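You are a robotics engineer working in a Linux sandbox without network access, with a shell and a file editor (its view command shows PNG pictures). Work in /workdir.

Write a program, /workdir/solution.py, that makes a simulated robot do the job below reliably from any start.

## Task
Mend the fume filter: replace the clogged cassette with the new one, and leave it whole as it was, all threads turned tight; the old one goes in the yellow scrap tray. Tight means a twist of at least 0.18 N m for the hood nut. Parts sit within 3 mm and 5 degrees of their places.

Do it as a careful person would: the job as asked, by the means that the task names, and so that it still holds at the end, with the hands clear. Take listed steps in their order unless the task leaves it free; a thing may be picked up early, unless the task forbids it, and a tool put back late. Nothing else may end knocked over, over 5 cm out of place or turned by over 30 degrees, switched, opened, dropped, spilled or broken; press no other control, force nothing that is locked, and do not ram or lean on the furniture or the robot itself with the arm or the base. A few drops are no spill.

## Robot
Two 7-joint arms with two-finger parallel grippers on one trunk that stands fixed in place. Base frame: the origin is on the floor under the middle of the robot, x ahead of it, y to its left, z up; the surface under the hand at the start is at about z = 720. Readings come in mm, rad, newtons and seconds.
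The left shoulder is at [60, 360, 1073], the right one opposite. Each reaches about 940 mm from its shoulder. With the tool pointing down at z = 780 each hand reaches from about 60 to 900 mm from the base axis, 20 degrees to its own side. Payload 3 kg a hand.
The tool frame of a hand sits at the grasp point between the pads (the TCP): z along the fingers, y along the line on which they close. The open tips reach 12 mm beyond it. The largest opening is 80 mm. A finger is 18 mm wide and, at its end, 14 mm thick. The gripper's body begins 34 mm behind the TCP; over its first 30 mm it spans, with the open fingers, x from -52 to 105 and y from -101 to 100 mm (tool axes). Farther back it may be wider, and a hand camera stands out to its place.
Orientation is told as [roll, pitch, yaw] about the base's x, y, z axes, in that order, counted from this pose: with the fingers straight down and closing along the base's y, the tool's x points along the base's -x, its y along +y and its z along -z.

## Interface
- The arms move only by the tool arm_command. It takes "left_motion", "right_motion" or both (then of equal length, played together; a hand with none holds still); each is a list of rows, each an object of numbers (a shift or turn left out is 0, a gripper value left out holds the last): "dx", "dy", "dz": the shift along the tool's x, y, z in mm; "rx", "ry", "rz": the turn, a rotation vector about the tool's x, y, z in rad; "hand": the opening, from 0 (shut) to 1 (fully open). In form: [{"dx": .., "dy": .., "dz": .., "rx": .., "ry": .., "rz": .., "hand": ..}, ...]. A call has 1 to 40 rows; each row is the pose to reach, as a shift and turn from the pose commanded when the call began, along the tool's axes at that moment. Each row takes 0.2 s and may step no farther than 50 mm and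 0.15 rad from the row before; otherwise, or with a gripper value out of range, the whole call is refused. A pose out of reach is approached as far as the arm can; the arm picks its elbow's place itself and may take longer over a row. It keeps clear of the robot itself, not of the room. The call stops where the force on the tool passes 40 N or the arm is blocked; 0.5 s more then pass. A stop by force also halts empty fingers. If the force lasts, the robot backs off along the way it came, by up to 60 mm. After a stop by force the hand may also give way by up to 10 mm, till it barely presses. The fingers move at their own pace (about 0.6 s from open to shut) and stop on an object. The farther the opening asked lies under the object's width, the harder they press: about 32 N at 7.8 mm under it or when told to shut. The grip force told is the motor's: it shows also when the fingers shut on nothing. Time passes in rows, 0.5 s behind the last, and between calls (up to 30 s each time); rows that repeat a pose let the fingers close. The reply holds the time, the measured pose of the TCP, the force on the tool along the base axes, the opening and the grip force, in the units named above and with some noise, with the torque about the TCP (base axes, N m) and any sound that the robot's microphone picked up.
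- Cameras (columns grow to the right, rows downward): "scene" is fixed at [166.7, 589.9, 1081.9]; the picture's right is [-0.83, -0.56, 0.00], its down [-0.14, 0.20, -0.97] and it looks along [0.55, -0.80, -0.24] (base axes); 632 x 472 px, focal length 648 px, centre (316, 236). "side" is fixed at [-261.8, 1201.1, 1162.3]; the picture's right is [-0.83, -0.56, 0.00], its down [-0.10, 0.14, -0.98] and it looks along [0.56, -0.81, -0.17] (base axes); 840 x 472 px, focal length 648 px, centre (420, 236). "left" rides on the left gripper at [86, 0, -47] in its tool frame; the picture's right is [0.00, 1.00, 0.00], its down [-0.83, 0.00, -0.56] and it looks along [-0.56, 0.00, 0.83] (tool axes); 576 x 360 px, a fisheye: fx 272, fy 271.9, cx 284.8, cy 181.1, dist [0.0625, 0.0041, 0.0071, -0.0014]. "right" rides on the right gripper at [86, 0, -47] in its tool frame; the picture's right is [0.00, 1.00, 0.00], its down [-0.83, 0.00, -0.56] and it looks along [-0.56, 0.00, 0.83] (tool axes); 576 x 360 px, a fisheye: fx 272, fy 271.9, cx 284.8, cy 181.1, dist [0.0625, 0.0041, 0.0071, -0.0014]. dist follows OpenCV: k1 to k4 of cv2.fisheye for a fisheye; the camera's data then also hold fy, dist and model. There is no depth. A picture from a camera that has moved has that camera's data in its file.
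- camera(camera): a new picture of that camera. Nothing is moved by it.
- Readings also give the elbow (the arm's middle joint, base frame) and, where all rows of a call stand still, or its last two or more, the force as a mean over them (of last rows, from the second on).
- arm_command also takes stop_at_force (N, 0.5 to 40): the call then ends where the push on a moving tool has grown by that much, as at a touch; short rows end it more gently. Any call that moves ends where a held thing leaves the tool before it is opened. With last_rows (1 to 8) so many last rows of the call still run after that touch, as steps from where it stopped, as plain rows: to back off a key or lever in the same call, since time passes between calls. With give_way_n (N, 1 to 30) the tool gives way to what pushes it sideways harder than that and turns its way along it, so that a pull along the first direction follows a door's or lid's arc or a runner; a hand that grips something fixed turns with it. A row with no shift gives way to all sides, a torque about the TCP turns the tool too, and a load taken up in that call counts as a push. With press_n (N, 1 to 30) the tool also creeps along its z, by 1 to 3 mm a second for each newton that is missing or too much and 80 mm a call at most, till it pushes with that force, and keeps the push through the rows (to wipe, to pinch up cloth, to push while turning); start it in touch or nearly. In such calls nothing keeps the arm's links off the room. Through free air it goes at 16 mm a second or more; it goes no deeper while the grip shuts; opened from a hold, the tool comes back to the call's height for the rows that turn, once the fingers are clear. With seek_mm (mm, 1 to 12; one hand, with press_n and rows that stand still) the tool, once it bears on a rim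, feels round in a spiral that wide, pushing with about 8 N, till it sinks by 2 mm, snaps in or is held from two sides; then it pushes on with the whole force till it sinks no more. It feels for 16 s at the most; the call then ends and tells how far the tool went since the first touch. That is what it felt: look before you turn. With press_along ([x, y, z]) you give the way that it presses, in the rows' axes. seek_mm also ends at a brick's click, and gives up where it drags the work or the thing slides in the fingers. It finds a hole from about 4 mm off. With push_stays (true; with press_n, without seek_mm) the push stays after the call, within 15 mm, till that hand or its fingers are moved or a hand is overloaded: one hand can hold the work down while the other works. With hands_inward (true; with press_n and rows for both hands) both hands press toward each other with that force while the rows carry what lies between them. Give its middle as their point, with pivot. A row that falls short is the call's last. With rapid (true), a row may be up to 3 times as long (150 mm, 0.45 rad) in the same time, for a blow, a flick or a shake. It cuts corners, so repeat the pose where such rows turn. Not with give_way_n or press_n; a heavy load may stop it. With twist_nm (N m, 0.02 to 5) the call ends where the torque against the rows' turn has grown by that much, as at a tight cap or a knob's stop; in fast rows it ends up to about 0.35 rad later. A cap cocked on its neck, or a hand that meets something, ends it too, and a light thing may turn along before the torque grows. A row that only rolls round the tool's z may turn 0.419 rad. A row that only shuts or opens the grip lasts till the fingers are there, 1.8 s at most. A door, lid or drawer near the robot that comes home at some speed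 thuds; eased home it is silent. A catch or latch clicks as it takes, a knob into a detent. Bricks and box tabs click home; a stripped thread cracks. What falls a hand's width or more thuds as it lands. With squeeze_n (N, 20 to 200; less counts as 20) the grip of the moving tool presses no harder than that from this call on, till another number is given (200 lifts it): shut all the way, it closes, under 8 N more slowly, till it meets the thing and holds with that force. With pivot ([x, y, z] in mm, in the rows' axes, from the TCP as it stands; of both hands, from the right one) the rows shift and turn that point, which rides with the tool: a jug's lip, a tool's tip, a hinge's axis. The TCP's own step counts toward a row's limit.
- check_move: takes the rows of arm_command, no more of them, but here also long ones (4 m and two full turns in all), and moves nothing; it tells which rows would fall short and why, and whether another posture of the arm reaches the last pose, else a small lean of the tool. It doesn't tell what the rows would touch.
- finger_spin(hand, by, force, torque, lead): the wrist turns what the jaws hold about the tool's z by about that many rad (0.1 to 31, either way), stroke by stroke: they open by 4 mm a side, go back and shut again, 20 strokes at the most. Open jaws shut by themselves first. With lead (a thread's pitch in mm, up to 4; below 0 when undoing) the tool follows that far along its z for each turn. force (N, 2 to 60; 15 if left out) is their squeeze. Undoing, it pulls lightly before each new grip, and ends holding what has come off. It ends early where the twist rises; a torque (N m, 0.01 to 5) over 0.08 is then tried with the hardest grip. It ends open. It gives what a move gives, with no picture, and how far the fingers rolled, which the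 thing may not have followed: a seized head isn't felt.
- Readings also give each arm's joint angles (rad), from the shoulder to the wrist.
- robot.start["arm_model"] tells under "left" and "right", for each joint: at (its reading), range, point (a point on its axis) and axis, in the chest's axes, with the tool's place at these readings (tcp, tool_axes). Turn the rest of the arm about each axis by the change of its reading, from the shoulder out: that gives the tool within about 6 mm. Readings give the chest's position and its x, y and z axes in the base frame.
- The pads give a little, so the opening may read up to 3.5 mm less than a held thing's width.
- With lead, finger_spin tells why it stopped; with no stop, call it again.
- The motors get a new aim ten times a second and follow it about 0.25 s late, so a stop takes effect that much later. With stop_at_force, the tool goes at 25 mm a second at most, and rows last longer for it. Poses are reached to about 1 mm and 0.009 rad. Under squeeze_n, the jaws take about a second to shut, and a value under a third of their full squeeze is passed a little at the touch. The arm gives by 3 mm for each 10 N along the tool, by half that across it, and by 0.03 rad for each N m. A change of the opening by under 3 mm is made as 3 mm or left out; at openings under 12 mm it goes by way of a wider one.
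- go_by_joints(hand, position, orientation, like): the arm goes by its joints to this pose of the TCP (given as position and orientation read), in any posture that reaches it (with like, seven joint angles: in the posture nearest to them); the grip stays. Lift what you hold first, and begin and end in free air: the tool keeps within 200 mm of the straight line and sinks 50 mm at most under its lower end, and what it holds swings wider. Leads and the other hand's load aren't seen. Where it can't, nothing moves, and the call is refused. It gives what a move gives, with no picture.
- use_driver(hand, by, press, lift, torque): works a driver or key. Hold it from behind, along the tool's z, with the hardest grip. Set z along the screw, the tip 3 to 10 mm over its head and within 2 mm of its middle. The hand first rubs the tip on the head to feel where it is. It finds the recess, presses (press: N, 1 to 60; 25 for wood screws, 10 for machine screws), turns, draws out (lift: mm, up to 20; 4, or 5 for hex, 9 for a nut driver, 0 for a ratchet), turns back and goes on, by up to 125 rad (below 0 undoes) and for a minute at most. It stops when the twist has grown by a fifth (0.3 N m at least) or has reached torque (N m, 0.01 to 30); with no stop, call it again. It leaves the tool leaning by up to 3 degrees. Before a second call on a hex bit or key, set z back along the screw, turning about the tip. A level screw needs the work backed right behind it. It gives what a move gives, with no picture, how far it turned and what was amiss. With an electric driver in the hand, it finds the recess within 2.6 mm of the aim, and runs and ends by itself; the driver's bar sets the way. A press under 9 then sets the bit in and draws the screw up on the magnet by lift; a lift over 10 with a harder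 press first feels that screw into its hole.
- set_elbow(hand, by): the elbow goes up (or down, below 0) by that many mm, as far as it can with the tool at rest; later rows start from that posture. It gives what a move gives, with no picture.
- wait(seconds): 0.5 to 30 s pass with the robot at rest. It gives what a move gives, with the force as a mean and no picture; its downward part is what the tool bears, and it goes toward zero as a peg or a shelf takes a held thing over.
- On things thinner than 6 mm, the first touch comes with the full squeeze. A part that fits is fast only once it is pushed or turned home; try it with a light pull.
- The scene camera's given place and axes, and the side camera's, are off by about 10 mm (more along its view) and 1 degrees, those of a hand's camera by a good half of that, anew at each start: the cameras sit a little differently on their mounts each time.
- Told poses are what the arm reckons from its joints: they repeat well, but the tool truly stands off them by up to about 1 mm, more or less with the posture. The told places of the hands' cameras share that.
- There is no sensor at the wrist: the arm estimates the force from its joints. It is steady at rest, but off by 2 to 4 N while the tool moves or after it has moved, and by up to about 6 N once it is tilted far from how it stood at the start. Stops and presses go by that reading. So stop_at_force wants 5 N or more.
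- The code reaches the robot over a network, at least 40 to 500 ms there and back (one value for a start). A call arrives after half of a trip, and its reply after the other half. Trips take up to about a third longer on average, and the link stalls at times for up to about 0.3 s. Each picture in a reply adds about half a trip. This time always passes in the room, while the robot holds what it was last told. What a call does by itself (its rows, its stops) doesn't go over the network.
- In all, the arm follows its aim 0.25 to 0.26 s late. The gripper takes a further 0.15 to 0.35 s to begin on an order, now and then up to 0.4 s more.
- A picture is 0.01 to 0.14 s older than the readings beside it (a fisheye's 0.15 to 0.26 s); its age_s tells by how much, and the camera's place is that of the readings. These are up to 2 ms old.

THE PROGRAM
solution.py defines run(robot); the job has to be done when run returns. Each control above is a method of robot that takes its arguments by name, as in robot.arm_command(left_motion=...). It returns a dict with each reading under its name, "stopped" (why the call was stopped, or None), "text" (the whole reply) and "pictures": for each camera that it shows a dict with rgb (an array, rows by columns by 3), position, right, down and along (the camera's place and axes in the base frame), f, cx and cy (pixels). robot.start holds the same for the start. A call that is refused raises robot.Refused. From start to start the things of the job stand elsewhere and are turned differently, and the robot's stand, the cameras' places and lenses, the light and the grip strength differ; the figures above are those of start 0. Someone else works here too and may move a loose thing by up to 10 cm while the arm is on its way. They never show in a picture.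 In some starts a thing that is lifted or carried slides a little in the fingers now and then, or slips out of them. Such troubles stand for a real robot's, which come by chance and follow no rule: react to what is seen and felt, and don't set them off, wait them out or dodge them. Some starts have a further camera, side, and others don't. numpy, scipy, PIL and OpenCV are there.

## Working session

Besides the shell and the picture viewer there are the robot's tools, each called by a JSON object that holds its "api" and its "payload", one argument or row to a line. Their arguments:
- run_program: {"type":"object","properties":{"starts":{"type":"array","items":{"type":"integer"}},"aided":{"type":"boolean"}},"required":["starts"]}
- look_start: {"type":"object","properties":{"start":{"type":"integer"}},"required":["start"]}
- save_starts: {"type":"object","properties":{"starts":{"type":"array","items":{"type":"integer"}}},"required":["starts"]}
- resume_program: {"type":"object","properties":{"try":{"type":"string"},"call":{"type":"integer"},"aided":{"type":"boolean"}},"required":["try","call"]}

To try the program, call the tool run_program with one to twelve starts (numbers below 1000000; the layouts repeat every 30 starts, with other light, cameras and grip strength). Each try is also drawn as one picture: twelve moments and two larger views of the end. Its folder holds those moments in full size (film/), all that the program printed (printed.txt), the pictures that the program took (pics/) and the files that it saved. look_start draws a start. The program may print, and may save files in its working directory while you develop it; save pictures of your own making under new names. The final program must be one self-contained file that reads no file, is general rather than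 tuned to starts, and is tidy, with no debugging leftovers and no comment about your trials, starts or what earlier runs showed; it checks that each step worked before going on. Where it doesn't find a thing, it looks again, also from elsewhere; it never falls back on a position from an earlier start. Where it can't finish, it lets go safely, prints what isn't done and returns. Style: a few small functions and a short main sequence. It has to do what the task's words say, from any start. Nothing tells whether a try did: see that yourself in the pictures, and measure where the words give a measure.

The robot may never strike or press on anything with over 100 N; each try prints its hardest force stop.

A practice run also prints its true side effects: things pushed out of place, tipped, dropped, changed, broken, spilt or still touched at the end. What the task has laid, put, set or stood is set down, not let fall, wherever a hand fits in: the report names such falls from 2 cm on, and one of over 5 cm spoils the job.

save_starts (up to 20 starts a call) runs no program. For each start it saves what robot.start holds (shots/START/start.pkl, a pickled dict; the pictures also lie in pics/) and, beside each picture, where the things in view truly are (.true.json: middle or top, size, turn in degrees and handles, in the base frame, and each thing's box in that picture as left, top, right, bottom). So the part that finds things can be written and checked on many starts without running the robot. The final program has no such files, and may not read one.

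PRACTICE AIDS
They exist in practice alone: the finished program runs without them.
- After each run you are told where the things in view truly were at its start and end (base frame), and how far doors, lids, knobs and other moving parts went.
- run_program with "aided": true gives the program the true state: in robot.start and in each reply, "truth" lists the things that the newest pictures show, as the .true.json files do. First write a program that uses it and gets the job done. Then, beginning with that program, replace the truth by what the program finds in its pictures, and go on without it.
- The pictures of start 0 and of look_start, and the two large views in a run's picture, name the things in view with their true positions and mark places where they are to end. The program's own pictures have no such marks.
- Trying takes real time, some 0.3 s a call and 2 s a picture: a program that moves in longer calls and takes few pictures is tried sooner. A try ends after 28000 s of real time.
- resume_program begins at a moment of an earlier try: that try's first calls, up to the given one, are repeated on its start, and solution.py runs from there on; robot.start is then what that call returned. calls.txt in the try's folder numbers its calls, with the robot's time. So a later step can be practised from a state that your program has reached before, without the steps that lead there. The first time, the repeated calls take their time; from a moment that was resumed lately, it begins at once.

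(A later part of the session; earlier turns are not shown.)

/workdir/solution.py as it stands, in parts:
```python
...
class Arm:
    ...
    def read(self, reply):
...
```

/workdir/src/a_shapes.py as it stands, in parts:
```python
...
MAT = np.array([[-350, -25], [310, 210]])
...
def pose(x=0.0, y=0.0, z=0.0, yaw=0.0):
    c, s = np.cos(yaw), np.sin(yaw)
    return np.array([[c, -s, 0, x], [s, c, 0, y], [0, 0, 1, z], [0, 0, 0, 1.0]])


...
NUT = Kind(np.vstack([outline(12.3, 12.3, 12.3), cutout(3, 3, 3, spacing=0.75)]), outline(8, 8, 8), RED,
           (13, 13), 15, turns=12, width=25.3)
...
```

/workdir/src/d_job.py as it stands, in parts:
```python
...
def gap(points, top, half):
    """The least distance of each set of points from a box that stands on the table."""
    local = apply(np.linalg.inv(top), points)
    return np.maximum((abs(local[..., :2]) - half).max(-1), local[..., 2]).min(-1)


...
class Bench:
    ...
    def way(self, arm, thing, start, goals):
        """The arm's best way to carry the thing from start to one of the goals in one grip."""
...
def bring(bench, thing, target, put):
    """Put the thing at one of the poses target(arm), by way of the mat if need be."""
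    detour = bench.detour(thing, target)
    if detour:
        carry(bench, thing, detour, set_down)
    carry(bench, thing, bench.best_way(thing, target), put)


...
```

```bash
cd /workdir; grep -v "search z" runs/020_start82/log.txt | grep -B9 -A22 "does not go down" | cut -c1-290;  grep -v "search z" runs/020_start51/log.txt | grep -B6 -A5 "slipped" | cut -c1-190; grep -v "search z" runs/020_start54/log.txt | grep -B5 -A3 "slipped" | cut -c1-190
```

```text
 651.3 #168 ===== refit new cassette
 651.3 #168 carry left grip [4.0 -0.0 -1.0][0.0 0.0 180.0] goal [724.0 119.7 810.0][0.0 0.0 90.0] ease 10.0 put_on_rods
 664.3 #174   locate new cassette [615.5 303.8 740.0][0.0 0.0 115.0] est-true [-0.5 -0.2 0.0] dyaw 0.0 tilt 0
 669.9 #177   lower False off [0.4 0.1 -0.4] F[-1.2 1.6 0.2] M[-0.04 -0.26 -0.03] w 80.0 
 675.8 #179   taken F[-0.3 1.7 -0.7] M[-0.14 -0.15 -0.05] w 55.3 est-true [-0.7 -0.8 -0.5] dyaw -0.4 tilt 0
 680.5 #183    refine 0.65 [-0.4 -0.3 0.1 -0.0 0.7 0.2]
 681.8 #184   hold_over slide 1.0 hold [4.0 -0.0 1.0][0.0 0.0 -180.0] est-true [-1.0 -0.4 -0.3] dyaw 0.1 tilt 1
 688.9 #186   lower True off [1.4 0.4 12.6] F[-1.8 0.6 -0.4] M[-0.18 -0.27 -0.05] w 54.7 est-true [-0.6 0.0 9.6] dyaw 0.1 tilt 0
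 706.1 #187   seek  [724.7 123.1 816.7][-0.3 0.1 -90.9] [0.2, -0.9, -1.5] F[-6.3 3.1 6.5] M[-0.41 -0.25 0.80] w 54.7
 706.1 #187 !! Mishap the new cassette does not go down the rods in put_on_rods
 706.1 #187 --- recover new cassette
 717.2 #192    refine 0.70 [-1.0 -0.2 -7.3 0.0 0.3 0.2]
 718.3 #193   hold_over slide 7.4 hold [3.0 -0.2 -6.3][-0.0 -0.3 -179.8] est-true [-1.4 -0.0 0.3] dyaw 0.2 tilt 1
 721.1 #194   lower True off [0.6 -0.6 10.7] F[-0.5 1.9 1.0] M[-0.17 -0.27 -0.03] w 54.7 est-true [-0.6 0.1 0.7] dyaw 0.2 tilt 0
 724.7 #198   locate new cassette [609.4 279.2 740.0][0.0 0.0 120.2] est-true [-0.6 0.2 0.0] dyaw 0.2 tilt 0
 724.7 #198 carry left grip [4.0 -0.0 -1.0][0.0 0.0 180.0] goal [724.0 119.7 810.0][0.0 0.0 90.0] ease 10.0 put_on_rods
 729.0 #202   locate new cassette [609.5 279.0 740.0][0.0 0.0 120.2] est-true [-0.5 0.0 0.0] dyaw 0.2 tilt 0
 734.7 #205   lower False off [0.6 0.0 -0.5] F[-0.6 2.2 1.5] M[-0.08 -0.16 0.00] w 79.8 
 740.6 #207   taken F[-0.5 2.3 -0.3] M[-0.24 -0.15 -0.15] w 55.3 est-true [-0.2 0.1 -1.0] dyaw -0.1 tilt 0
 745.1 #211    refine 0.65 [0.1 -0.2 0.8 -0.0 0.3 0.1]
 746.4 #212   hold_over slide 0.9 hold [4.0 -0.0 1.0][0.0 0.0 -180.0] est-true [-1.1 -0.3 0.1] dyaw -0.2 tilt 0
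 754.4 #214   lower True off [0.5 -0.6 2.3] F[-1.2 3.1 0.6] M[-0.18 -0.26 -0.14] w 55.3 est-true [-0.5 0.1 -0.7] dyaw -0.7 tilt 0
 758.2 #218    refine 0.70 [-0.2 -0.3 0.8 0.3 -0.3 0.6]
 758.2 #218   seated est-true [-1.0 0.7 0.0] dyaw -1.0 tilt 0 [(-30, 727), (-31, 727)]
 758.2 #218 ===== refit fleece cassette
 758.2 #218 carry left grip [4.0 -0.0 -1.0][0.0 0.0 180.0] goal [724.0 119.7 830.0][0.0 0.0 90.0] ease 10.0 put_on_rods
 768.7 #224   locate fleece cassette [718.5 309.3 740.0][0.0 0.0 90.0] est-true [-1.5 -0.7 0.0] dyaw -0.0 tilt 0
 774.3 #227   lower False off [0.4 -0.2 -0.1] F[-1.3 0.6 1.6] M[0.07 -0.26 0.04] w 80.0 
 780.3 #229   taken F[-2.2 2.6 -1.1] M[-0.17 -0.33 -0.17] w 55.3 est-true [-0.3 -0.0 -0.1] dyaw -0.1 tilt 0
 784.8 #233    refine 0.59 [-0.3 -0.2 -3.5 -0.0 1.5 -0.1]
 786.2 #234   hold_over slide 4.0 hold [4.0 -0.0 1.0][0.0 0.0 -180.0] est-true [-0.2 -0.4 3.4] dyaw 0.4 tilt 1
 791.4 #235   lower True off [0.6 -0.3 6.2] F[-0.8 1.5 -0.8] M[-0.08 -0.10 -0.14] w 55.1 est-true [-0.4 -0.7 3.2] dyaw 0.1 tilt 0
 535.6 #100   locate hood nut [729.3 60.6 735.0][0.0 0.0 149.8] est-true [-0.7 0.6 0.5] dyaw -0.2 tilt 0
 535.6 #100 ===== park inlet hood
 535.6 #100 carry left grip [0.0 0.0 15.0][0.0 0.0 180.0] goal [679.6 400.5 728.0][0.0 0.0 59.9] ease 10.0 set_down
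 543.6 #105   locate inlet hood [824.2 170.9 838.0][0.0 0.0 89.9] est-true [-0.8 0.9 0.0] dyaw -0.1 tilt 0
 549.5 #108   lower False off [-0.1 0.0 -0.7] F[-0.4 1.9 -1.1] M[-0.17 -0.10 0.06] w 58.9 
 553.1 #110 STOP stopped in row 5 (left hand): the held thing left the tool; the commanded pose is now the measured one
 553.1 #110 !! Mishap the inlet hood slipped out of the fingers in move
 553.1 #110 --- recover inlet hood
 555.6 #113   locate inlet hood [824.3 170.6 838.0][0.0 0.0 89.3] est-true [-0.7 0.6 0.0] dyaw -0.7 tilt 0
 555.6 #113 carry left grip [0.0 0.0 15.0][0.0 0.0 180.0] goal [679.6 400.5 728.0][0.0 0.0 59.9] ease 10.0 set_down
 560.8 #117   locate inlet hood [824.2 170.9 838.0][0.0 0.0 89.2] est-true [-0.8 0.9 0.0] dyaw -0.8 tilt 0
 566.9 #120   lower False off [-0.3 -0.0 0.3] F[0.5 2.9 -2.1] M[-0.23 -0.03 0.04] w 59.3 
 727.9 #194 ===== refit fleece cassette
 727.9 #194 carry left grip [4.0 -0.0 -1.0][0.0 0.0 180.0] goal [774.4 19.1 830.0][0.0 0.0 90.0] ease 10.0 put_on_rods
 739.0 #200   locate fleece cassette [610.5 199.2 740.0][0.0 0.0 90.3] est-true [-0.5 0.2 0.0] dyaw 0.3 tilt 0
 745.0 #203   lower False off [0.1 -0.0 0.4] F[-1.8 -2.3 0.6] M[0.50 0.02 -0.10] w 80.1 
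 749.9 #205 STOP stopped in row 10 (left hand): the held thing left the tool; the commanded pose is now the measured one
 749.9 #205 !! Mishap the fleece cassette slipped out of the fingers in move
 749.9 #205 --- recover fleece cassette
 753.9 #209   locate fleece cassette [612.3 199.1 740.0][0.0 0.0 89.1] est-true [0.3 0.1 0.0] dyaw 0.1 tilt 0
 753.9 #209 carry left grip [4.0 -0.0 -1.0][0.0 0.0 180.0] goal [774.4 19.1 830.0][0.0 0.0 90.0] ease 10.0 put_on_rods
```

```bash
cd /workdir; cat build.sh; wc -l src/*.py; cat src/d_job.py
```

```text
#!/bin/bash
cat src/a_shapes.py src/b_vision.py src/c_arm.py src/d_job.py > src/all.py
if [ "$1" = dev ]; then cat src/all.py dev/hooks.py > solution.py; else cp src/all.py solution.py; fi
python3 -c "import ast;ast.parse(open('solution.py').read())"
  160 src/a_shapes.py
  816 src/all.py
  127 src/b_vision.py
  122 src/c_arm.py
  407 src/d_job.py
 1632 total

# ---------------------------------------------------------------- knowing the bench

def hand_points(opening):
    """Points on the underside of a hand with its fingers that far open."""
    body = [(x, y, 34) for x in (-38, 0, 38) for y in np.linspace(-101, 101, 11)]
    camera = [(x, y, 34) for x in np.linspace(-105, 52, 9) for y in (-20, 20)]
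    fingers = [(x, side * (opening / 2 + out), z) for x in (-9, 9) for side in (-1, 1)
               for out, z in ((0, -12), (14, -12), (26, 12))]
    return np.array(body + camera + fingers)


def gap(points, top, half):
    """The least distance of each set of points from a box that stands on the table."""
    local = apply(np.linalg.inv(top), points)
    return np.maximum((abs(local[..., :2]) - half).max(-1), local[..., 2]).min(-1)


@dataclass
class Way:
    arm: Arm
    grip: np.ndarray
    goal: np.ndarray
    ease: float
    merit: float


class Bench:
    """The two arms, and what is known of the things before them."""

    def __init__(self, robot):
        self.arms = [Arm(robot, side) for side in ("left", "right")]
        self.filter = pose(700, 0, TABLE, np.pi / 2)  # till it is found, the middle of the arms' reach
        self.nuts = [Thing("hood nut", NUT, pose(x, 0, 133)) for x in (ROD, -ROD)]
        self.hood = Thing("inlet hood", HOOD, pose(z=118))
        self.fleece = Thing("fleece cassette", FLEECE, pose(z=110))
        self.clogged = Thing("clogged cassette", CLOGGED, pose(z=90))
        self.new = Thing("new cassette", NEW, pose(z=90))
        self.tray = Thing("scrap tray", TRAY)
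        self.things = [*self.nuts, self.hood, self.fleece, self.clogged, self.new, self.tray]
        self.booked = {}   # room on the mat that is kept for a thing
        self.shunned = []  # places where setting a thing down has failed
        self.working = self.arms[1]

    def use(self, arm):
        """Make this the working arm and clear the other away."""
        for other in self.arms:
            if other is not arm and apart(other.pose, other.rest) > 20:
                other.travel(other.rest)
        self.working = arm
        return arm

    def nearest(self, place):
        return min(self.arms, key=lambda arm: apart(arm.shoulder, place))

    def find(self, arm, kind, places, span, taken=()):
        """Look for a thing near the places from where the hand is, then from all over the mat."""
        found = detect(arm.view(), kind, places, span, taken)
        lookouts = [pose(*(self.filter @ pose(*spot))[:2, 3], TABLE + 350) for spot in LOOKOUTS]
        for lookout in sorted(lookouts, key=lambda p: apart(p, places[0])):
            if found is None:
                self.use(arm).travel(arm.within_reach(lookout))
                found = detect(arm.view(), kind, places, 450, taken)
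        return found

    def locate(self, arm, thing, span=130):
        """Bring the thing's pose up to date: it may have been moved, or have fallen."""
        heights = [thing.pose[2, 3], TABLE + thing.kind.thick]
        if thing.seat is not None and apart(thing.pose, self.filter) < 120:
            heights += [TABLE + thing.seat[2, 3], ROD_TOP + thing.kind.thick]
        places = [level(thing.pose, z) for z in dict.fromkeys(np.round(heights))]
        alike = [t.pose for t in self.things if t is not thing and t.kind.tint == thing.kind.tint]
        taken = [other for other in alike if other is not None and apart(other, self.filter) > 40]
        found = self.find(arm, thing.kind, places, span, taken)
        if found is None:
            raise Stuck(f"the {thing.name} is nowhere to be seen")
        thing.pose = found

    def calibrate(self, arm):
        """Sight the two nuts from all round: that gives the camera's true place and the filter's."""
        sightings = []
        for yaw, height, back in ((45, 200, 20), (0, 180, 20), (-45, 200, 20), (-90, 210, 0), (-150, 210, 10), (0, 320, 120)):
            hand = pose(*self.filter[:2, 3], TABLE + height, np.radians(yaw) * arm.sign) @ pose(-back)
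            self.use(arm).travel(arm.within_reach(hand))
            view = arm.view()
            for nut in self.nuts:
                found = detect(view, NUT, [self.filter @ nut.seat], 45)
                if found is not None:
                    sightings.append((view.picture, nut.seat, view.project(found[:3, 3])))
        arm.mount, arm.filter = fit_mount(sightings, self.filter)

    def survey(self):
        nuts = self.find(self.arms[1], BOTH_NUTS, [raised(self.filter, 133)], 450)
        if nuts is None:
            raise Stuck("the filter is nowhere to be seen")
        self.filter = level(nuts, TABLE)
        for arm, loose in zip(self.arms[::-1], (self.tray, self.new)):
            self.calibrate(arm)
            loose.pose = raised(self.filter, loose.kind.thick)
            self.locate(arm, loose, 450)
        self.filter = self.nearest(self.filter).filter
        for thing in (*self.nuts, self.hood, self.fleece, self.clogged):
            thing.pose = self.filter @ thing.seat
        self.book_spots()

    def boxes(self, without):
        loose = [(level(t.pose, t.pose[2, 3] + t.kind.tall), t.kind.half) for t in self.things if t is not without]
        return loose + [(self.filter @ pose(*top), half) for top, half in FIXTURES]

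    def ease(self, arm, thing, places, grips):
        """The margin of reach and room (mm, 10 will do) for the thing at each place in each grip."""
        hands = places[:, None] @ grips
        points = apply(hands, hand_points(thing.kind.width + 24))
        feet = places[:, None, None, :3, 3] * [1, 1, 0]
        room = [np.where(gap(feet, *box) < 0, np.inf, gap(points, *box)) for box in self.boxes(thing)]
        return np.min([*room, arm.spare(hands)], axis=0).clip(max=10)

    def free_spot(self, thing, arms):
        """The poses of the thing at the best spot of the mat where these arms can handle it."""
        kind = thing.kind
        spots = np.array([pose(x, y, kind.thick, yaw) for x in np.arange(*MAT[:, 0], 10)
                          for y in np.arange(*MAT[:, 1], 10) for yaw in np.arange(0, 2 * np.pi / kind.turns, np.pi / 6)])
        rims = apply(spots, outline(*kind.half, 1, z=-kind.thick, spacing=20)[:, :3])
        merit = -np.hypot(spots[:, 0, 3] / 50, (spots[:, 1, 3] - 30) / 20)
        on_mat = ((rims[..., :2] >= MAT[0]) & (rims[..., :2] <= MAT[1])).all(axis=(1, 2))
        spots, rims, merit = self.filter @ spots[on_mat], apply(self.filter, rims[on_mat]), merit[on_mat]
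        room = np.min([gap(rims, *box) for box in self.boxes(thing)], axis=0)
        if room.max() < 6:
            raise Stuck(f"there is no room for the {thing.name}")
        spots, rims, merit = spots[room >= 6], rims[room >= 6], (merit + room.clip(max=20) / 2)[room >= 6]
        for other in self.things:
            if other is not thing:
                place, finger_room = self.booked.get(other, other.pose), (30, other.kind.width / 2 + 26)
                merit += 3 * np.minimum(gap(rims, place, other.kind.half), gap(rims, place, finger_room)).clip(max=12)
        for place in self.shunned:
            merit -= 100 * (apart(spots, place) < 80)
        for arm in arms:
            merit += 5 * self.ease(arm, thing, spots, kind.grips()[0][:kind.turns]).max(1)
        return spots[merit.argmax()] @ kind.ways_round()

    def book_spots(self):
        """Keep room for the large parts, and for a change of hands where no arm spans filter and tray."""
        if max(min(arm.reach_left(t.pose) for t in (self.clogged, self.tray)) for arm in self.arms) < 0:
            self.booked[self.clogged] = self.free_spot(self.clogged, self.arms)[0]
        for thing in (self.fleece, self.hood):
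            self.booked[thing] = self.free_spot(thing, [self.nearest(self.filter)])[0]

    def way(self, arm, thing, start, goals):
        """The arm's best way to carry the thing from start to one of the goals in one grip."""
        grips, cost = thing.kind.grips()
        ends = start[None], goals
        ease = np.minimum(*(self.ease(arm, thing, end, grips) for end in ends))
        wrists = sum(abs(arm.wrist_for(end[:, None] @ grips) - arm.WRIST_MIDDLE) for end in ends)
        stretch = sum(apart(arm.shoulder, end[0]) for end in ends)
        merit = ease - cost - wrists - stretch / 100 - apart(goals, goals[0])[:, None] / 5
        goal, grip = np.unravel_index(merit.argmax(), merit.shape)
        return Way(arm, grips[grip], goals[goal], ease[goal, grip], merit[goal, grip])

    def best_way(self, thing, target):
        """The better arm's way to one of the poses target(arm)."""
        return max((self.way(arm, thing, thing.pose, target(arm)) for arm in self.arms), key=lambda way: way.merit)

    def detour(self, thing, target):
        """Where no one grip spans the way to target, the way to a spot for a new grip; else None."""
        direct = self.best_way(thing, target)
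        if direct.ease >= 3:
            return None
        taker = self.best_way(thing, lambda arm: thing.pose[None]).arm
        putter = max(self.arms, key=lambda arm: self.way(arm, thing, target(arm)[0], target(arm)).merit)
        legs = [(self.way(taker, thing, thing.pose, spot[None]), self.way(putter, thing, spot, target(putter)))
                for spot in self.free_spot(thing, {taker, putter})]
        there, onward = max(legs, key=lambda pair: pair[0].merit + pair[1].merit)
        return there if min(there.ease, onward.ease) > direct.ease + 3 else None


# ---------------------------------------------------------------- handling

def is_fast(arm):
    """Pull lightly at what the fingers hold; tells whether it stays."""
    return arm.move(raised(arm.pose, 8), 2, stop_at_force=6)


def unscrew(arm):
    for _ in range(6):
        if not is_fast(arm) or "come off" in arm.spin(-31, lead=-1.0):
            return
        arm.grip(0)
    raise Mishap("a hood nut does not come off")


def bears(arm, by):
    """Turn the nut down by that much at most; tells whether its twist has risen."""
    why = arm.spin(by, torque=TWIST)
    if why and "twist" not in why and "too hard" not in why:
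        raise Mishap(f"turning a hood nut failed ({why})")
    return bool(why)


def straddle(arm, thing, hand):
    """Put the open fingers round the thing."""
    arm.travel(raised(hand, 30 + thing.kind.tall / 2))
    arm.grip(thing.kind.width + 24)
    if all(arm.lower(hand, 5) for _ in range(3)):
        raise Mishap(f"something is in the way at the {thing.name}")


def take(bench, arm, thing, grip):
    """Look at the thing from just above, grip it, unscrew it if need be, and lift it."""
    bench.use(arm).travel(raised(thing.pose @ grip, HOVER))
    arm.grip(thing.kind.width + 24)
    expected = thing.pose
    bench.locate(arm, thing)
    change = step_between(expected, thing.pose)
    if np.linalg.norm(change[:3]) > 15 or abs(change[5]) > 0.15:
        raise Mishap(f"the {thing.name} has moved")
    straddle(arm, thing, thing.pose @ grip)
    arm.grip(0)
    if abs(arm.width - thing.kind.width) > 3.5:
        raise Mishap(f"the fingers missed the {thing.name}")
    if thing.kind is NUT and apart(thing.pose, bench.filter @ thing.seat) < 8:
        unscrew(arm)
    arm.load, arm.hold = thing, np.linalg.inv(grip)
    arm.rise()


def hold_over(arm, place):
    """Bring the load to place, allowing for how it lies in the fingers; returns how far it has slid."""
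    kind, before = arm.load.kind, arm.hold
    arm.travel(raised(place, 12) @ np.linalg.inv(before))
    seen = (apply(before, kind.edges[:, :3])[:, 0] < 0) | (kind.edges[:, 2] > 0) | (kind is NUT)
    turn = pose(yaw=heading(before))
    edges = np.hstack([apply(turn, kind.edges[seen, i:i + 3]) for i in (0, 3)])
    doubt = [0.5, 0.3, 4, 0, 0, 0] if kind is NUT else [6, 0.5, 4, 0, 0.08, 0.05 if kind is HOOD else 0.003]
    score, found = refine(arm.view(), edges, arm.pose @ before @ turn.T, doubt, 0.25)
    now = np.linalg.inv(arm.pose) @ found @ turn
    slide = np.linalg.norm(step_between(before, now) * [1, 1, 1, ROD, ROD, ROD])
    sure = score > (0.25 if kind is HOOD else 0.4)
    if sure and slide > 4:
        arm.hold = now
    arm.go(place @ np.linalg.inv(arm.hold), 10)
    return slide if sure else np.inf


def set_down(bench, arm, goal):
    thing = arm.load
    bench.shunned.append(goal)
    hold_over(arm, raised(goal, 28))
    arm.lower(raised(goal, -10) @ np.linalg.inv(arm.hold))
    if thing.pose[2, 3] > goal[2, 3] + 7:
        raise Mishap(f"something lies where the {thing.name} was to go")
    arm.release()
    arm.go(raised(arm.pose, HOVER), 15)
    thing.pose = level(thing.pose, goal[2, 3])
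    bench.shunned.pop()
    bench.booked.pop(thing, None)
    bench.locate(arm, thing)


def put_in_tray(bench, arm, goal):
    thing = arm.load
    set_down(bench, arm, goal)
    bench.locate(arm, bench.tray)
    ends = apply(np.linalg.inv(bench.tray.pose) @ thing.pose, thing.kind.edges[:, :3])
    if (abs(ends[:, :2]) > TRAY.half).any():
        raise Mishap(f"the {thing.name} is not in the tray")


def meet_rods(arm, goal, force, radius, play):
    """Lower the load onto the rods and feel it in, unless it has slid by more than play."""
    thing = arm.load
    if hold_over(arm, level(goal, ROD_TOP + thing.kind.thick + 6)) > play:
        raise Mishap(f"the {thing.name} has slid in the fingers")
    arm.lower(raised(goal, -3) @ np.linalg.inv(arm.hold), 2)
    if thing.pose[2, 3] > goal[2, 3] + 1.5:
        arm.seek(force, radius)


def check_seat(arm, thing, seat):
    """Lift the open hand and see that the thing lies level on its seat."""
    arm.go(raised(arm.pose, HOVER + 10), 15)
    doubt = [0.3, 0.3, 3, 0, 0, 0] if thing.kind is NUT else [2, 2, 3, 0.02, 0.03, 0.03]
    score, found = refine(arm.view(), thing.kind.edges, seat, doubt)
    miss = step_between(seat, found)
    thing.pose = seat
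    if score < 0.35 or np.linalg.norm(miss[:3]) > 3.5 or np.linalg.norm(miss[3:]) > 0.06:
        raise Mishap(f"the {thing.name} is not on its seat")


def put_on_rods(bench, arm, goal):
    thing = arm.load
    meet_rods(arm, goal, force=6, radius=5, play=12)
    if thing.pose[2, 3] > goal[2, 3] + 4:
        raise Mishap(f"the {thing.name} does not go down the rods")
    arm.release()
    check_seat(arm, thing, goal)


def start_thread(bench, arm, goal):
    meet_rods(arm, goal, force=5, radius=4, play=4)
    arm.move(arm.pose @ pose(yaw=-2), press_n=5)
    if not is_fast(arm):
        raise Mishap("a hood nut has not caught its thread")
    arm.release()
    arm.rise()


def recover(bench, thing):
    """Get the working hand free and empty, and see afresh where the thing is."""
    arm = bench.working
    if arm.load:
        arm.rise()
        spots = bench.free_spot(thing, [arm])
        set_down(bench, arm, spots[bench.ease(arm, thing, spots, np.linalg.inv(arm.hold)[None]).argmax()])
    else:
        arm.grip(max(arm.width, thing.kind.width) + 6)
        arm.rise()
        bench.locate(arm, thing)


def carry(bench, thing, way, put):
    take(bench, way.arm, thing, way.grip)
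    put(bench, way.arm, way.goal)


def bring(bench, thing, target, put):
    """Put the thing at one of the poses target(arm), by way of the mat if need be."""
    detour = bench.detour(thing, target)
    if detour:
        carry(bench, thing, detour, set_down)
    carry(bench, thing, bench.best_way(thing, target), put)


# ---------------------------------------------------------------- the job

def park(bench, thing):
    carry(bench, thing, bench.best_way(thing, lambda arm: bench.free_spot(thing, [arm])), set_down)


def scrap(bench, thing):
    tray = bench.tray
    arm = bench.use(bench.nearest(tray.pose))
    arm.travel(arm.within_reach(pose(*tray.pose[:2, 3], TRAVEL + 20)))
    bench.locate(arm, tray)
    inside = np.array([pose(x, 0, -1) @ way for x in (0, -10, 10) for way in thing.kind.ways_round()])
    bring(bench, thing, lambda arm: tray.pose @ inside, put_in_tray)


def refit(bench, thing):
    ways = thing.kind.ways_round()[:1 if thing in (bench.hood, bench.fleece) else None]
    bring(bench, thing, lambda arm: arm.filter @ thing.seat @ ways, start_thread if thing.kind is NUT else put_on_rods)


def tighten(bench, nut):
    """Run the nut down till it bears, nip it up, and feel that it turns no more."""
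    way = bench.best_way(nut, lambda arm: arm.filter @ nut.seat[None])
    arm, hand = bench.use(way.arm), raised(way.goal @ way.grip, 1)
    straddle(arm, nut, hand)
    for _ in range(8):
        down = bears(arm, 31)
        arm.go(hand)
        if down:
            arm.grip(0)
            arm.move(hand @ pose(yaw=-NIP))
            arm.release()
            if bears(arm, 0.6):
                return check_seat(arm, nut, way.goal)
    raise Mishap("a hood nut does not get tight")


def persist(bench, step, thing):
    """Do a step; where it goes wrong, free the hand, look again and try anew."""
    for attempt in range(TRIES):
        try:
            if attempt:
                recover(bench, thing)
            return step(bench, thing)
        except Mishap as mishap:
            print(f"Trying again: {mishap}.")
    raise Stuck(f"no try with the {thing.name} worked")


def clear_away(bench):
    for arm in sorted(bench.arms, key=lambda a: a is not bench.working):
        try:
            if arm.load:
                recover(bench, arm.load)
            arm.grip(arm.width + 6)
            arm.rise()
            arm.travel(arm.rest)
        except (Mishap, Stuck) as why:
            print(f"The {arm.side} hand is not clear: {why}.")


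def run(robot):
    bench = Bench(robot)
    steps = [(park, thing) for thing in (*bench.nuts, bench.hood, bench.fleece)] + [(scrap, bench.clogged)]
    steps += [(refit, thing) for thing in (bench.new, bench.fleece, bench.hood, *bench.nuts[::-1])]
    steps += [(tighten, nut) for nut in (*bench.nuts, bench.nuts[0])]
    try:
        bench.survey()
        while steps:
            persist(bench, *steps[0])
            steps.pop(0)
    except (Mishap, Stuck, robot.Refused) as why:
        undone = (f"{step.__name__} the {thing.name}" for step, thing in steps)
        print(f"Stopped: {why}. Not done: {', '.join(undone)}.")
    clear_away(bench)
```

```bash
cd /workdir; cat src/c_arm.py
```

```text
# ---------------------------------------------------------------- moving

class Arm:
    TOOL_AXES = np.array([-1, 1, -1, -1, 1, -1])  # from a hand's frame to the rows' axes
    WRIST_MIDDLE = -0.785
    WRIST_HEIGHT = 207

    def __init__(self, robot, side):
        self.robot, self.side = robot, side
        self.sign = 1 if side == "left" else -1
        self.shoulder = pose(60, 360 * self.sign, 1073)
        self.rest = pose(380, 350 * self.sign, TABLE + 380)
        self.mount = np.zeros(6)
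        self.filter = None  # the filter's pose on the table, as this arm reckons it
        self.load = None    # the thing in the fingers
        self.hold = None    # its pose in the hand's frame
        self.read(robot.start)

    def read(self, reply):
        self.pose = pose(*reply[f"{self.side}_position"])
        self.pose[:3, :3] = Rotation.from_euler("xyz", reply[f"{self.side}_orientation"]).as_matrix()
        self.wrist = reply[f"{self.side}_joint angles"][6]
        self.width = reply[f"{self.side}_grip_width"]
        self.stopped = reply["stopped"] or ""
        if self.load:
            self.load.pose = self.pose @ self.hold
        return reply

    def command(self, rows, **options):
        self.read(self.robot.arm_command(**{f"{self.side}_motion": rows}, **options))
        if self.load and abs(self.width - self.load.kind.width) > 8:
            lost, self.load = self.load, None
            lost.pose = level(lost.pose, TABLE + lost.kind.thick)
            raise Mishap(f"the {lost.name} slipped out of the fingers")

    def view(self):
        self.read(self.robot.wait(seconds=0.5))
        return View(self.robot.camera(camera=self.side)["pictures"][self.side], self.mount)

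    def wrist_for(self, hands, near=WRIST_MIDDLE):
        """The last joint's angle at these poses, taken within half a turn of near."""
        offset = hands[..., :2, 3] - self.shoulder[:2, 3]
        return near + wrap(self.sign * (heading(hands) - np.arctan2(offset[..., 1], offset[..., 0])) - near)

    def reach_left(self, hands):
        wrists = hands @ pose(z=self.WRIST_HEIGHT)
        return 720 - np.hypot(apart(wrists, self.shoulder) - 88, (wrists - self.shoulder)[..., 2, 3])

    def spare(self, hands):
        """What these poses leave of the arm's reach and of its wrist's turn, in mm."""
        return np.minimum(self.reach_left(hands), 50 * (2.6 - abs(self.wrist_for(hands) - self.WRIST_MIDDLE)))

    def within_reach(self, hand):
        while self.reach_left(hand) < 25:
            hand = pose(*(0.02 * (self.shoulder - hand)[:2, 3]), 5) @ hand
        return hand

    def leaned(self, hand):
        """At full stretch the hand leans out a little, which leaves the elbow some bend."""
        x, y = (hand - self.shoulder)[:2, 3] / apart(hand, self.shoulder)
        angle = np.clip((6 - self.reach_left(hand)) / self.WRIST_HEIGHT, 0, 0.05)
        return hand @ nudge([0, 0, 0, *angle * np.array([y, -x, 0]) @ hand[:3, :3]])

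    def way_to(self, goal, step):
        """Poses along a straight line, turning the way round that the wrist allows."""
        start, end = (np.r_[p[:3, 3], Rotation.from_matrix(p[:3, :3]).as_euler("xyz")] for p in (self.pose, goal))
        roll = self.sign * (self.wrist_for(goal) - self.wrist_for(self.pose, self.wrist))
        end[5] = start[5] + roll + wrap(end[5] - start[5] - roll)
        count = int(max(np.linalg.norm(end[:3] - start[:3]) / step, np.linalg.norm(end[3:] - start[3:]) / 0.12))
        return [self.leaned(nudge([*p[:3], *Rotation.from_euler("xyz", p[3:]).as_rotvec()]))
                for p in np.linspace(start, end, count + 2)[1:]]

    def move(self, goal, step=35, **options):
        """Go straight to goal; tells whether something stopped the hand on its way."""
        way = self.way_to(goal, step)
        for first in range(0, len(way), 24):
            steps = [step_between(self.pose, p) * self.TOOL_AXES for p in way[first:first + 24]]
            self.command([dict(zip(("dx", "dy", "dz", "rx", "ry", "rz"), s.tolist())) for s in steps], **options)
            if self.stopped:
                return True
        return False

    def go(self, goal, step=35):
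        """Go to goal through free air, with care on the way down among the things."""
        care = {"stop_at_force": 15} if goal[2, 3] < min(self.pose[2, 3], TRAVEL) - 15 else {}
        if self.move(goal, step, **care) or np.linalg.norm((goal - self.pose)[:3, 3]) > 8:
            raise Mishap(f"the {self.side} hand did not get where it was sent")

    def lower(self, goal, step=3):
        """Go gently down to goal; tells whether it touched something."""
        return self.move(goal, step, stop_at_force=6)

    def rise(self, z=TRAVEL):
        if self.pose[2, 3] < z - 5:
            self.go(raised(self.pose, z - self.pose[2, 3]), 10 if self.load else 25)

    def travel(self, goal):
        """Go to goal, over the top of the filter unless it is close by."""
        step = 25 if self.load else 35
        if apart(self.pose, goal) > 20 or abs(wrap(heading(goal) - heading(self.pose))) > 0.2:
            self.rise()
            if goal[2, 3] < TRAVEL:
                self.go(raised(goal, TRAVEL - goal[2, 3]), step)
        self.go(goal, step)

    def grip(self, width):
        self.command([{"hand": min(width / 80, 1.0)}] * 2)

    def release(self):
        self.load = None
        self.grip(self.width + 6)

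    def seek(self, force, radius):
        """Press straight down and feel round till the load sinks onto what it bears on."""
        down = -self.pose[2, :3] * self.TOOL_AXES[:3]
        self.command([{}] * 2, press_n=force, seek_mm=radius, press_along=down.tolist())

    def spin(self, by, **options):
        """Turn what is between the fingers; tells why it stopped."""
        self.read(self.robot.finger_spin(hand=self.side, by=by, force=30, **options))
        return self.stopped
```

```bash
cd /workdir; cat src/a_shapes.py src/b_vision.py
```

```text
"""Mend the fume filter: swap the clogged cassette for the new one and close it up tight.

Units are mm, rad and N. A pose is a 4x4 matrix in the base frame. A thing's frame lies in the
middle of its top face, x along its length; a hand's frame lies at the TCP, x the way that its
camera looks, z up.
"""
from dataclasses import dataclass

import cv2
import numpy as np
from scipy.optimize import least_squares
from scipy.spatial.transform import Rotation

TABLE = 720.0
TRAVEL = TABLE + 180  # a hand at this height carries its load over the filter
ROD = 66.0            # each rod's distance from the middle of the filter
ROD_TOP = TABLE + 126
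HOVER = 55.0          # how far over its grip the hand takes a last look
TWIST = 0.25          # N m at the wrist that tell that a nut bears on the hood
NIP = 0.42            # the further turn that it then gets, with the hardest grip
TRIES = 8

# The workplace, from the middle of the filter's foot: x to the left, y to the front.
MAT = np.array([[-350, -25], [310, 210]])
LOOKOUTS = [(0, 130), (220, 130), (-220, 130), (130, 10), (-130, 10)]
FIXTURES = [  # the middle of each one's top, and half its length and width
    ((0, 0, 10), (108, 12)),       # the filter's brackets
    ((0, 0, 50), (86, 42)),        # its fan box
    ((0, 0, 126), (76, 28)),       # its stack
    ((0, -310, 70), (600, 200)),   # the foot of the leaflet stands
    ((620, 0, 95), (200, 400)),    # the kit on the next mat
    ((-590, 0, 180), (200, 400)),  # the high bench
]


class Mishap(Exception):
    """A step went wrong and is worth another try."""


class Stuck(Exception):
    """The job cannot go on."""


# ---------------------------------------------------------------- poses

def pose(x=0.0, y=0.0, z=0.0, yaw=0.0):
    c, s = np.cos(yaw), np.sin(yaw)
    return np.array([[c, -s, 0, x], [s, c, 0, y], [0, 0, 1, z], [0, 0, 0, 1.0]])


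def nudge(step):
    """The poses (..., 4, 4) for shifts and rotation vectors (..., 6)."""
    step = np.asarray(step, float)
    out = np.zeros(step.shape[:-1] + (4, 4))
    out[..., :3, :3] = Rotation.from_rotvec(step[..., 3:]).as_matrix()
    out[..., :3, 3], out[..., 3, 3] = step[..., :3], 1
    return out


def step_between(start, end):
    """The shift and rotation vector from one pose to another, in the axes of the first."""
    change = np.linalg.inv(start) @ end
    return np.r_[change[:3, 3], Rotation.from_matrix(change[:3, :3]).as_rotvec()]


def apply(frame, points):
    return points @ np.swapaxes(frame[..., :3, :3], -1, -2) + frame[..., None, :3, 3]


def heading(frame):
    return np.arctan2(frame[..., 1, 0], frame[..., 0, 0])


def wrap(angle):
    return (angle + np.pi) % (2 * np.pi) - np.pi


def raised(frame, by):
    return pose(z=by) @ frame


def level(frame, z):
    return pose(*frame[:2, 3], z, heading(frame))


def apart(a, b):
    return np.linalg.norm(a[..., :2, 3] - b[..., :2, 3], axis=-1)


# ---------------------------------------------------------------- shapes

def outline(half_x, half_y, corner, x=0.0, z=0.0, spacing=3.0):
    """Points and outward normals (n, 6) round a rectangle with rounded corners."""
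    half = np.array([half_x, half_y])
    u, v = (np.linspace(-h, h, int(2 * h / spacing) + 2) for h in half)
    rim = np.array([(a, b) for a in u for b in v if abs(a) == half_x or abs(b) == half_y])
    core = np.clip(rim, corner - half, half - corner)
    normal = (rim - core) / np.linalg.norm(rim - core, axis=1, keepdims=True)
    flat = np.zeros((len(rim), 1))
    return np.hstack([core + corner * normal + [x, 0], flat + z, normal, flat])


def cutout(*shape, **where):
    return outline(*shape, **where) * [1, 1, 1, -1, -1, -1]


def plate_edges(window):
    body, ears = outline(58, 28, 4), outline(76, 11, 9, spacing=2)
    holes = [cutout(3.5, 3.5, 3.5, x=x, spacing=1) for x in (-ROD, ROD)]
    return np.vstack([body[abs(body[:, 1]) > 13], ears[abs(ears[:, 0]) > 60], *holes, window])


@dataclass
class Kind:
    edges: np.ndarray      # the sharp edges of its top
    face: np.ndarray       # points of its top that show its colour
    tint: tuple            # the shares of red, green and blue there
    half: tuple            # half its length and width
    thick: float           # from its top face down to its foot
    tall: float = 0.0      # what stands above its top face
    light: float = 0.2     # its least brightness, as a multiple of the mat's
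    turns: int = 2         # how many ways round it looks the same
    width: float = 0.0     # where it is gripped
    grip_z: float = 0.0    # the TCP's height over its top face in a grip
    offsets: tuple = (0,)  # how far ahead of the TCP its middle may lie, the best first

    def ways_round(self):
        return np.array([pose(yaw=2 * np.pi * i / self.turns) for i in range(self.turns)])

    def grips(self):
        """The hand's poses in the thing's frame, and what speaks against each."""
        grips = [way @ pose(-offset, 0, self.grip_z) for offset in self.offsets for way in self.ways_round()]
        return np.array(grips), np.repeat(self.offsets, self.turns) / 3


def cassette(tint, light=0.2):
    return Kind(plate_edges(cutout(53, 23, 0.5)), outline(55.5, 25.5, 2), tint, (76, 28), 20,
                light=light, width=56, grip_z=-1, offsets=(4, 12, 20))


GREY, RED = (1 / 3, 1 / 3, 1 / 3), (0.66, 0.17, 0.17)
NEW = cassette(GREY, light=1.6)
FLEECE = cassette((0.17, 0.25, 0.58))
CLOGGED = cassette((0.45, 0.33, 0.22))
HOOD = Kind(plate_edges(cutout(15, 15, 15, z=26, spacing=2)), outline(54, 24, 4), GREY, (76, 28), 8,
            tall=26, width=35, grip_z=15)
NUT = Kind(np.vstack([outline(12.3, 12.3, 12.3), cutout(3, 3, 3, spacing=0.75)]), outline(8, 8, 8), RED,
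           (13, 13), 15, turns=12, width=25.3)
TRAY = Kind(outline(95, 50, 6), outline(88, 43, 6), (0.54, 0.41, 0.05), (95, 50), 25)
BOTH_NUTS = Kind(np.vstack([outline(12.3, 12.3, 12.3, x=x) for x in (-ROD, ROD)]),
                 np.vstack([outline(8, 8, 8, x=x) for x in (-ROD, ROD)]), RED, (79, 13), 15)


@dataclass(eq=False)
class Thing:
    name: str
    kind: Kind
    seat: np.ndarray = None  # its place in the filter's frame
    pose: np.ndarray = None  # where it was last seen or felt


# ---------------------------------------------------------------- seeing

class View:
    """A hand camera's picture; mount is the correction of the camera's told place."""

    def __init__(self, picture, mount=np.zeros(6)):
        self.picture = picture
        told = np.eye(4)
        told[:3] = np.column_stack([picture[k] for k in ("right", "down", "along", "position")])
        self.camera = told @ nudge(mount)

    def project(self, points):
        lens = self.picture
        ray = (points - self.camera[:3, 3]) @ self.camera[:3, :3]
        radius = np.hypot(ray[..., 0], ray[..., 1]) + 1e-9
        angle = np.arctan2(radius, ray[..., 2])
        bent = angle * np.polyval([*lens["dist"][::-1], 1], angle ** 2) / radius
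        return ray[..., :2] * bent[..., None] * [lens["f"], lens["fy"]] + [lens["cx"], lens["cy"]]

    def sample(self, points):
        """The colours at a grid of points (n, m, 3); NaN outside the picture."""
        image = cv2.GaussianBlur(self.picture["rgb"].astype(np.float32), (0, 0), 0.6)
        pixels = self.project(points).astype(np.float32)
        return cv2.remap(image, pixels, None, cv2.INTER_LINEAR, borderValue=(np.nan,) * 3)

    def from_above(self, centre, span, cell):
        """A level grid of points round centre, rows along x, and the colours there."""
        steps = np.arange(-span, span + cell / 2, cell)
        grid = centre + np.stack(np.broadcast_arrays(steps[:, None], steps, 0), -1)
        return grid, self.sample(grid)


def likeness(view, colours, kind):
    """How much each colour is the kind's own, with the bulk of the picture taken as grey."""
    pixels = view.picture["rgb"].reshape(-1, 3).astype(float)
    plain = pixels[np.ptp(pixels, axis=1) <= 0.35 * pixels.max(1)]
    colours = np.nan_to_num(colours / (np.median(plain, axis=0) + 1)) + 1e-3
    off = np.linalg.norm(colours / colours.sum(-1, keepdims=True) - kind.tint, axis=-1)
    return np.exp(-(off / 0.16) ** 2) * np.clip(4 * colours.mean(-1) / kind.light - 3, 0, 1)


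def edge_field(colours, cell):
    """Each pixel's edge strength (0 to 1), with twice its direction as the phase."""
    shade = cv2.GaussianBlur(np.log(colours + 15), (0, 0), 0.8)
    along_x, along_y = np.gradient(shade, cell, axis=(0, 1))
    field = np.nan_to_num(((along_x + 1j * along_y) ** 2).mean(-1))
    return field / (abs(field) + 0.025 ** 2)


def gather(image, points, weights, cell):
    """For each pixel, the weighted mean of the image at these offsets from it."""
    index = np.round(points[:, :2] / cell).astype(int)
    size = abs(index).max()
    kernel = np.zeros((2 * size + 1,) * 2, np.float32)
    np.add.at(kernel, tuple((index + size).T), weights / len(points))
    return cv2.filter2D(image.astype(np.float32), -1, kernel, borderType=cv2.BORDER_CONSTANT)


def search(view, kind, near, span, taken=()):
    """The kind's best match within span of a level pose and off the taken ones: (score, pose)."""
    cell = 1.0 if kind is NUT else 2.0
    grid, colours = view.from_above(near[:3, 3], span + kind.half[0] + 30, cell)
    field, like = edge_field(colours, cell), likeness(view, colours, kind)
    allowed = np.linalg.norm(grid - near[:3, 3], axis=-1) <= span
    for other in taken:
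        allowed &= np.linalg.norm(grid - other[:3, 3], axis=-1) > 1.7 * kind.half[1]
    edges, best = kind.edges[kind.edges[:, 2] == 0], (0.0, near)
    for yaw in heading(near) + np.radians([0] if kind is NUT else np.arange(-90, 90, 3)):
        rim, face = (apply(pose(yaw=yaw), points[:, :3]) for points in (edges, kind.face))
        phase = 2 * (np.arctan2(edges[:, 4], edges[:, 3]) + yaw)
        match = gather(field.real, rim, np.cos(phase), cell) + gather(field.imag, rim, np.sin(phase), cell)
        match *= gather(like, face, 1.0, cell) * allowed
        if match.max() > best[0]:
            best = match.max(), pose(*grid.reshape(-1, 3)[match.argmax()], yaw)
    return best


def edge_scores(view, edges, poses, probe):
    """For each pose, how well its edges part one even colour from others (0 to 1)."""
    inner, outer = (np.log(view.sample(apply(poses, edges[:, :3] + side * probe * edges[:, 3:])) + 15)
                    for side in (-1, 1))
    seen = np.isfinite(inner)
    own = np.where(seen, inner, 0).sum(1, keepdims=True) / (seen.sum(1, keepdims=True) + 1e-9)
    step, stray = abs(inner - outer).mean(-1), abs(inner - own).mean(-1)
    return np.nan_to_num(step / (step + 0.2) * np.exp(-(stray / 0.6) ** 2)).mean(-1)


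def refine(view, edges, guess, doubt, finest=0.5):
    """The pose near guess whose edges fit best, given the doubt in each axis: (score, pose)."""
    random = np.random.default_rng(0)
    mean, scatter = np.zeros(6), np.eye(6)
    for probe in np.geomspace(min(0.7 * max(doubt), 2.5), finest, 16):
        steps = random.multivariate_normal(mean, scatter, 500, check_valid="ignore")
        merit = edge_scores(view, edges, guess @ nudge(steps * doubt), probe) - 0.002 * (steps ** 2).sum(1)
        best = steps[np.argsort(-merit)[:30]]
        scatter = 0.6 * (best - mean).T @ (best - mean) / len(best) + 0.2 * scatter
        mean = best.mean(0)
    found = guess @ nudge(mean * doubt)
    return edge_scores(view, edges, found[None], 1.2)[0], found


def detect(view, kind, places, span, taken=()):
    """The pose of a thing of this kind near one of the places (the likeliest first), or None."""
    hits = [search(view, kind, near, span, taken) for near in places]
    score, found = max(hits, key=lambda hit: hit[0] + 0.1 * (hit is hits[0]))
    if score < 0.3:
        return None
    return refine(view, kind.edges, found, [2, 2, 0, 0, 0, 0 if kind is NUT else 0.03])[1]


def fit_mount(sightings, guess):
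    """A camera's mount and the filter's pose from sightings (picture, nut's seat, pixel)."""
    def misses(unknown):
        filter_pose = guess @ nudge([*unknown[6:8], 0, 0, 0, unknown[8]])
        out = [unknown[:3] / 5, unknown[3:6] / 0.012]
        for picture, seat, pixel in sightings:
            nut = (filter_pose @ seat)[:3, 3]
            mm_per_pixel = np.linalg.norm(nut - picture["position"]) / picture["f"]
            out.append((View(picture, unknown[:6]).project(nut) - pixel) * mm_per_pixel / 0.4)
        return np.concatenate(out)

    fit = least_squares(misses, np.zeros(9), loss="cauchy", x_scale=[1, 1, 1, .01, .01, .01, 1, 1, .01])
    if len(sightings) < 7 or np.median(abs(fit.fun[6:])) > 2:
        raise Stuck("the filter's nuts could not be made out")
    return fit.x[:6], guess @ nudge([*fit.x[6:8], 0, 0, 0, fit.x[8]])
```

```bash
cd /workdir; cp -r src dev/src_v3; python3 - <<'EOF'
p='src/d_job.py'
s=open(p).read()
def rep(a,b):
    global s
    assert s.count(a)==1,a
    s=s.replace(a,b)
rep("""        for yaw, height, back in ((45, 200, 20), (0, 180, 20), (-45, 200, 20), (-90, 210, 0), (-150, 210, 10), (0, 320, 120)):
""","""        for yaw, height, back in SIGHTS:
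""")
rep("""        spots = np.array([pose(x, y, kind.thick, yaw) for x in np.arange(*MAT[:, 0], 10)
                          for y in np.arange(*MAT[:, 1], 10) for yaw in np.arange(0, 2 * np.pi / kind.turns, np.pi / 6)])
""","""        yaws = np.arange(0, 2 * np.pi / kind.turns, np.pi / 6)
        spots = np.array([pose(x, y, kind.thick, yaw) for x in np.arange(*MAT[:, 0], 10)
                          for y in np.arange(*MAT[:, 1], 10) for yaw in yaws])
""")
rep("""                merit += 3 * np.minimum(gap(rims, place, other.kind.half), gap(rims, place, finger_room)).clip(max=12)
""","""                clear = np.minimum(gap(rims, place, other.kind.half), gap(rims, place, finger_room))
                merit += 3 * clear.clip(max=12)
""")
rep("""    bring(bench, thing, lambda arm: arm.filter @ thing.seat @ ways, start_thread if thing.kind is NUT else put_on_rods)
""","""    put = start_thread if thing.kind is NUT else put_on_rods
    bring(bench, thing, lambda arm: arm.filter @ thing.seat @ ways, put)
""")
rep("""        return max((self.way(arm, thing, thing.pose, target(arm)) for arm in self.arms), key=lambda way: way.merit)
""","""        ways = [self.way(arm, thing, thing.pose, target(arm)) for arm in self.arms]
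        return max(ways, key=lambda way: way.merit)
""")
open(p,'w').write(s)
p='src/a_shapes.py'
s=open(p).read()
rep("""TRIES = 8
""","""TRIES = 8
# The hand's poses for sighting the filter: its turn in degrees, its height, how far it stands back.
SIGHTS = [(45, 200, 20), (0, 180, 20), (-45, 200, 20), (-90, 210, 0), (-150, 210, 10), (0, 320, 120)]
""")
open(p,'w').write(s)
EOF
./build.sh; awk 'length>115{print FILENAME": "FNR": "length}' solution.py; wc -l solution.py; grep -n "truth\|open(\|import \|print" solution.py; python3 -m pyflakes solution.py 2>&1 | head; timeout 550 python3 t10.py 2>&1 | tail -5
```

```text
822 solution.py
7:from dataclasses import dataclass
9:import cv2
10:import numpy as np
11:from scipy.optimize import least_squares
12:from scipy.spatial.transform import Rotation
793:            print(f"Trying again: {mishap}.")
806:            print(f"The {arm.side} hand is not clear: {why}.")
821:        print(f"Stopped: {why}. Not done: {', '.join(undone)}.")
python3.13: No module named pyflakes
25 Nl Nl inl fll cll* clr nel+12 fll inl Nl Nl
26 Nl Nl(1,8) inl fll cll* clr+12 nel fll inl Nl(8,1) Nl
27 Nl Nl inr fll clr nel fll inr Nl Nl
28 Nl Nr inl fll clr(5,10)+20 nel fll inl Nr Nl
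29 Nl Nl inl fll cll nel(8,10) fll inl Nl Nl
```

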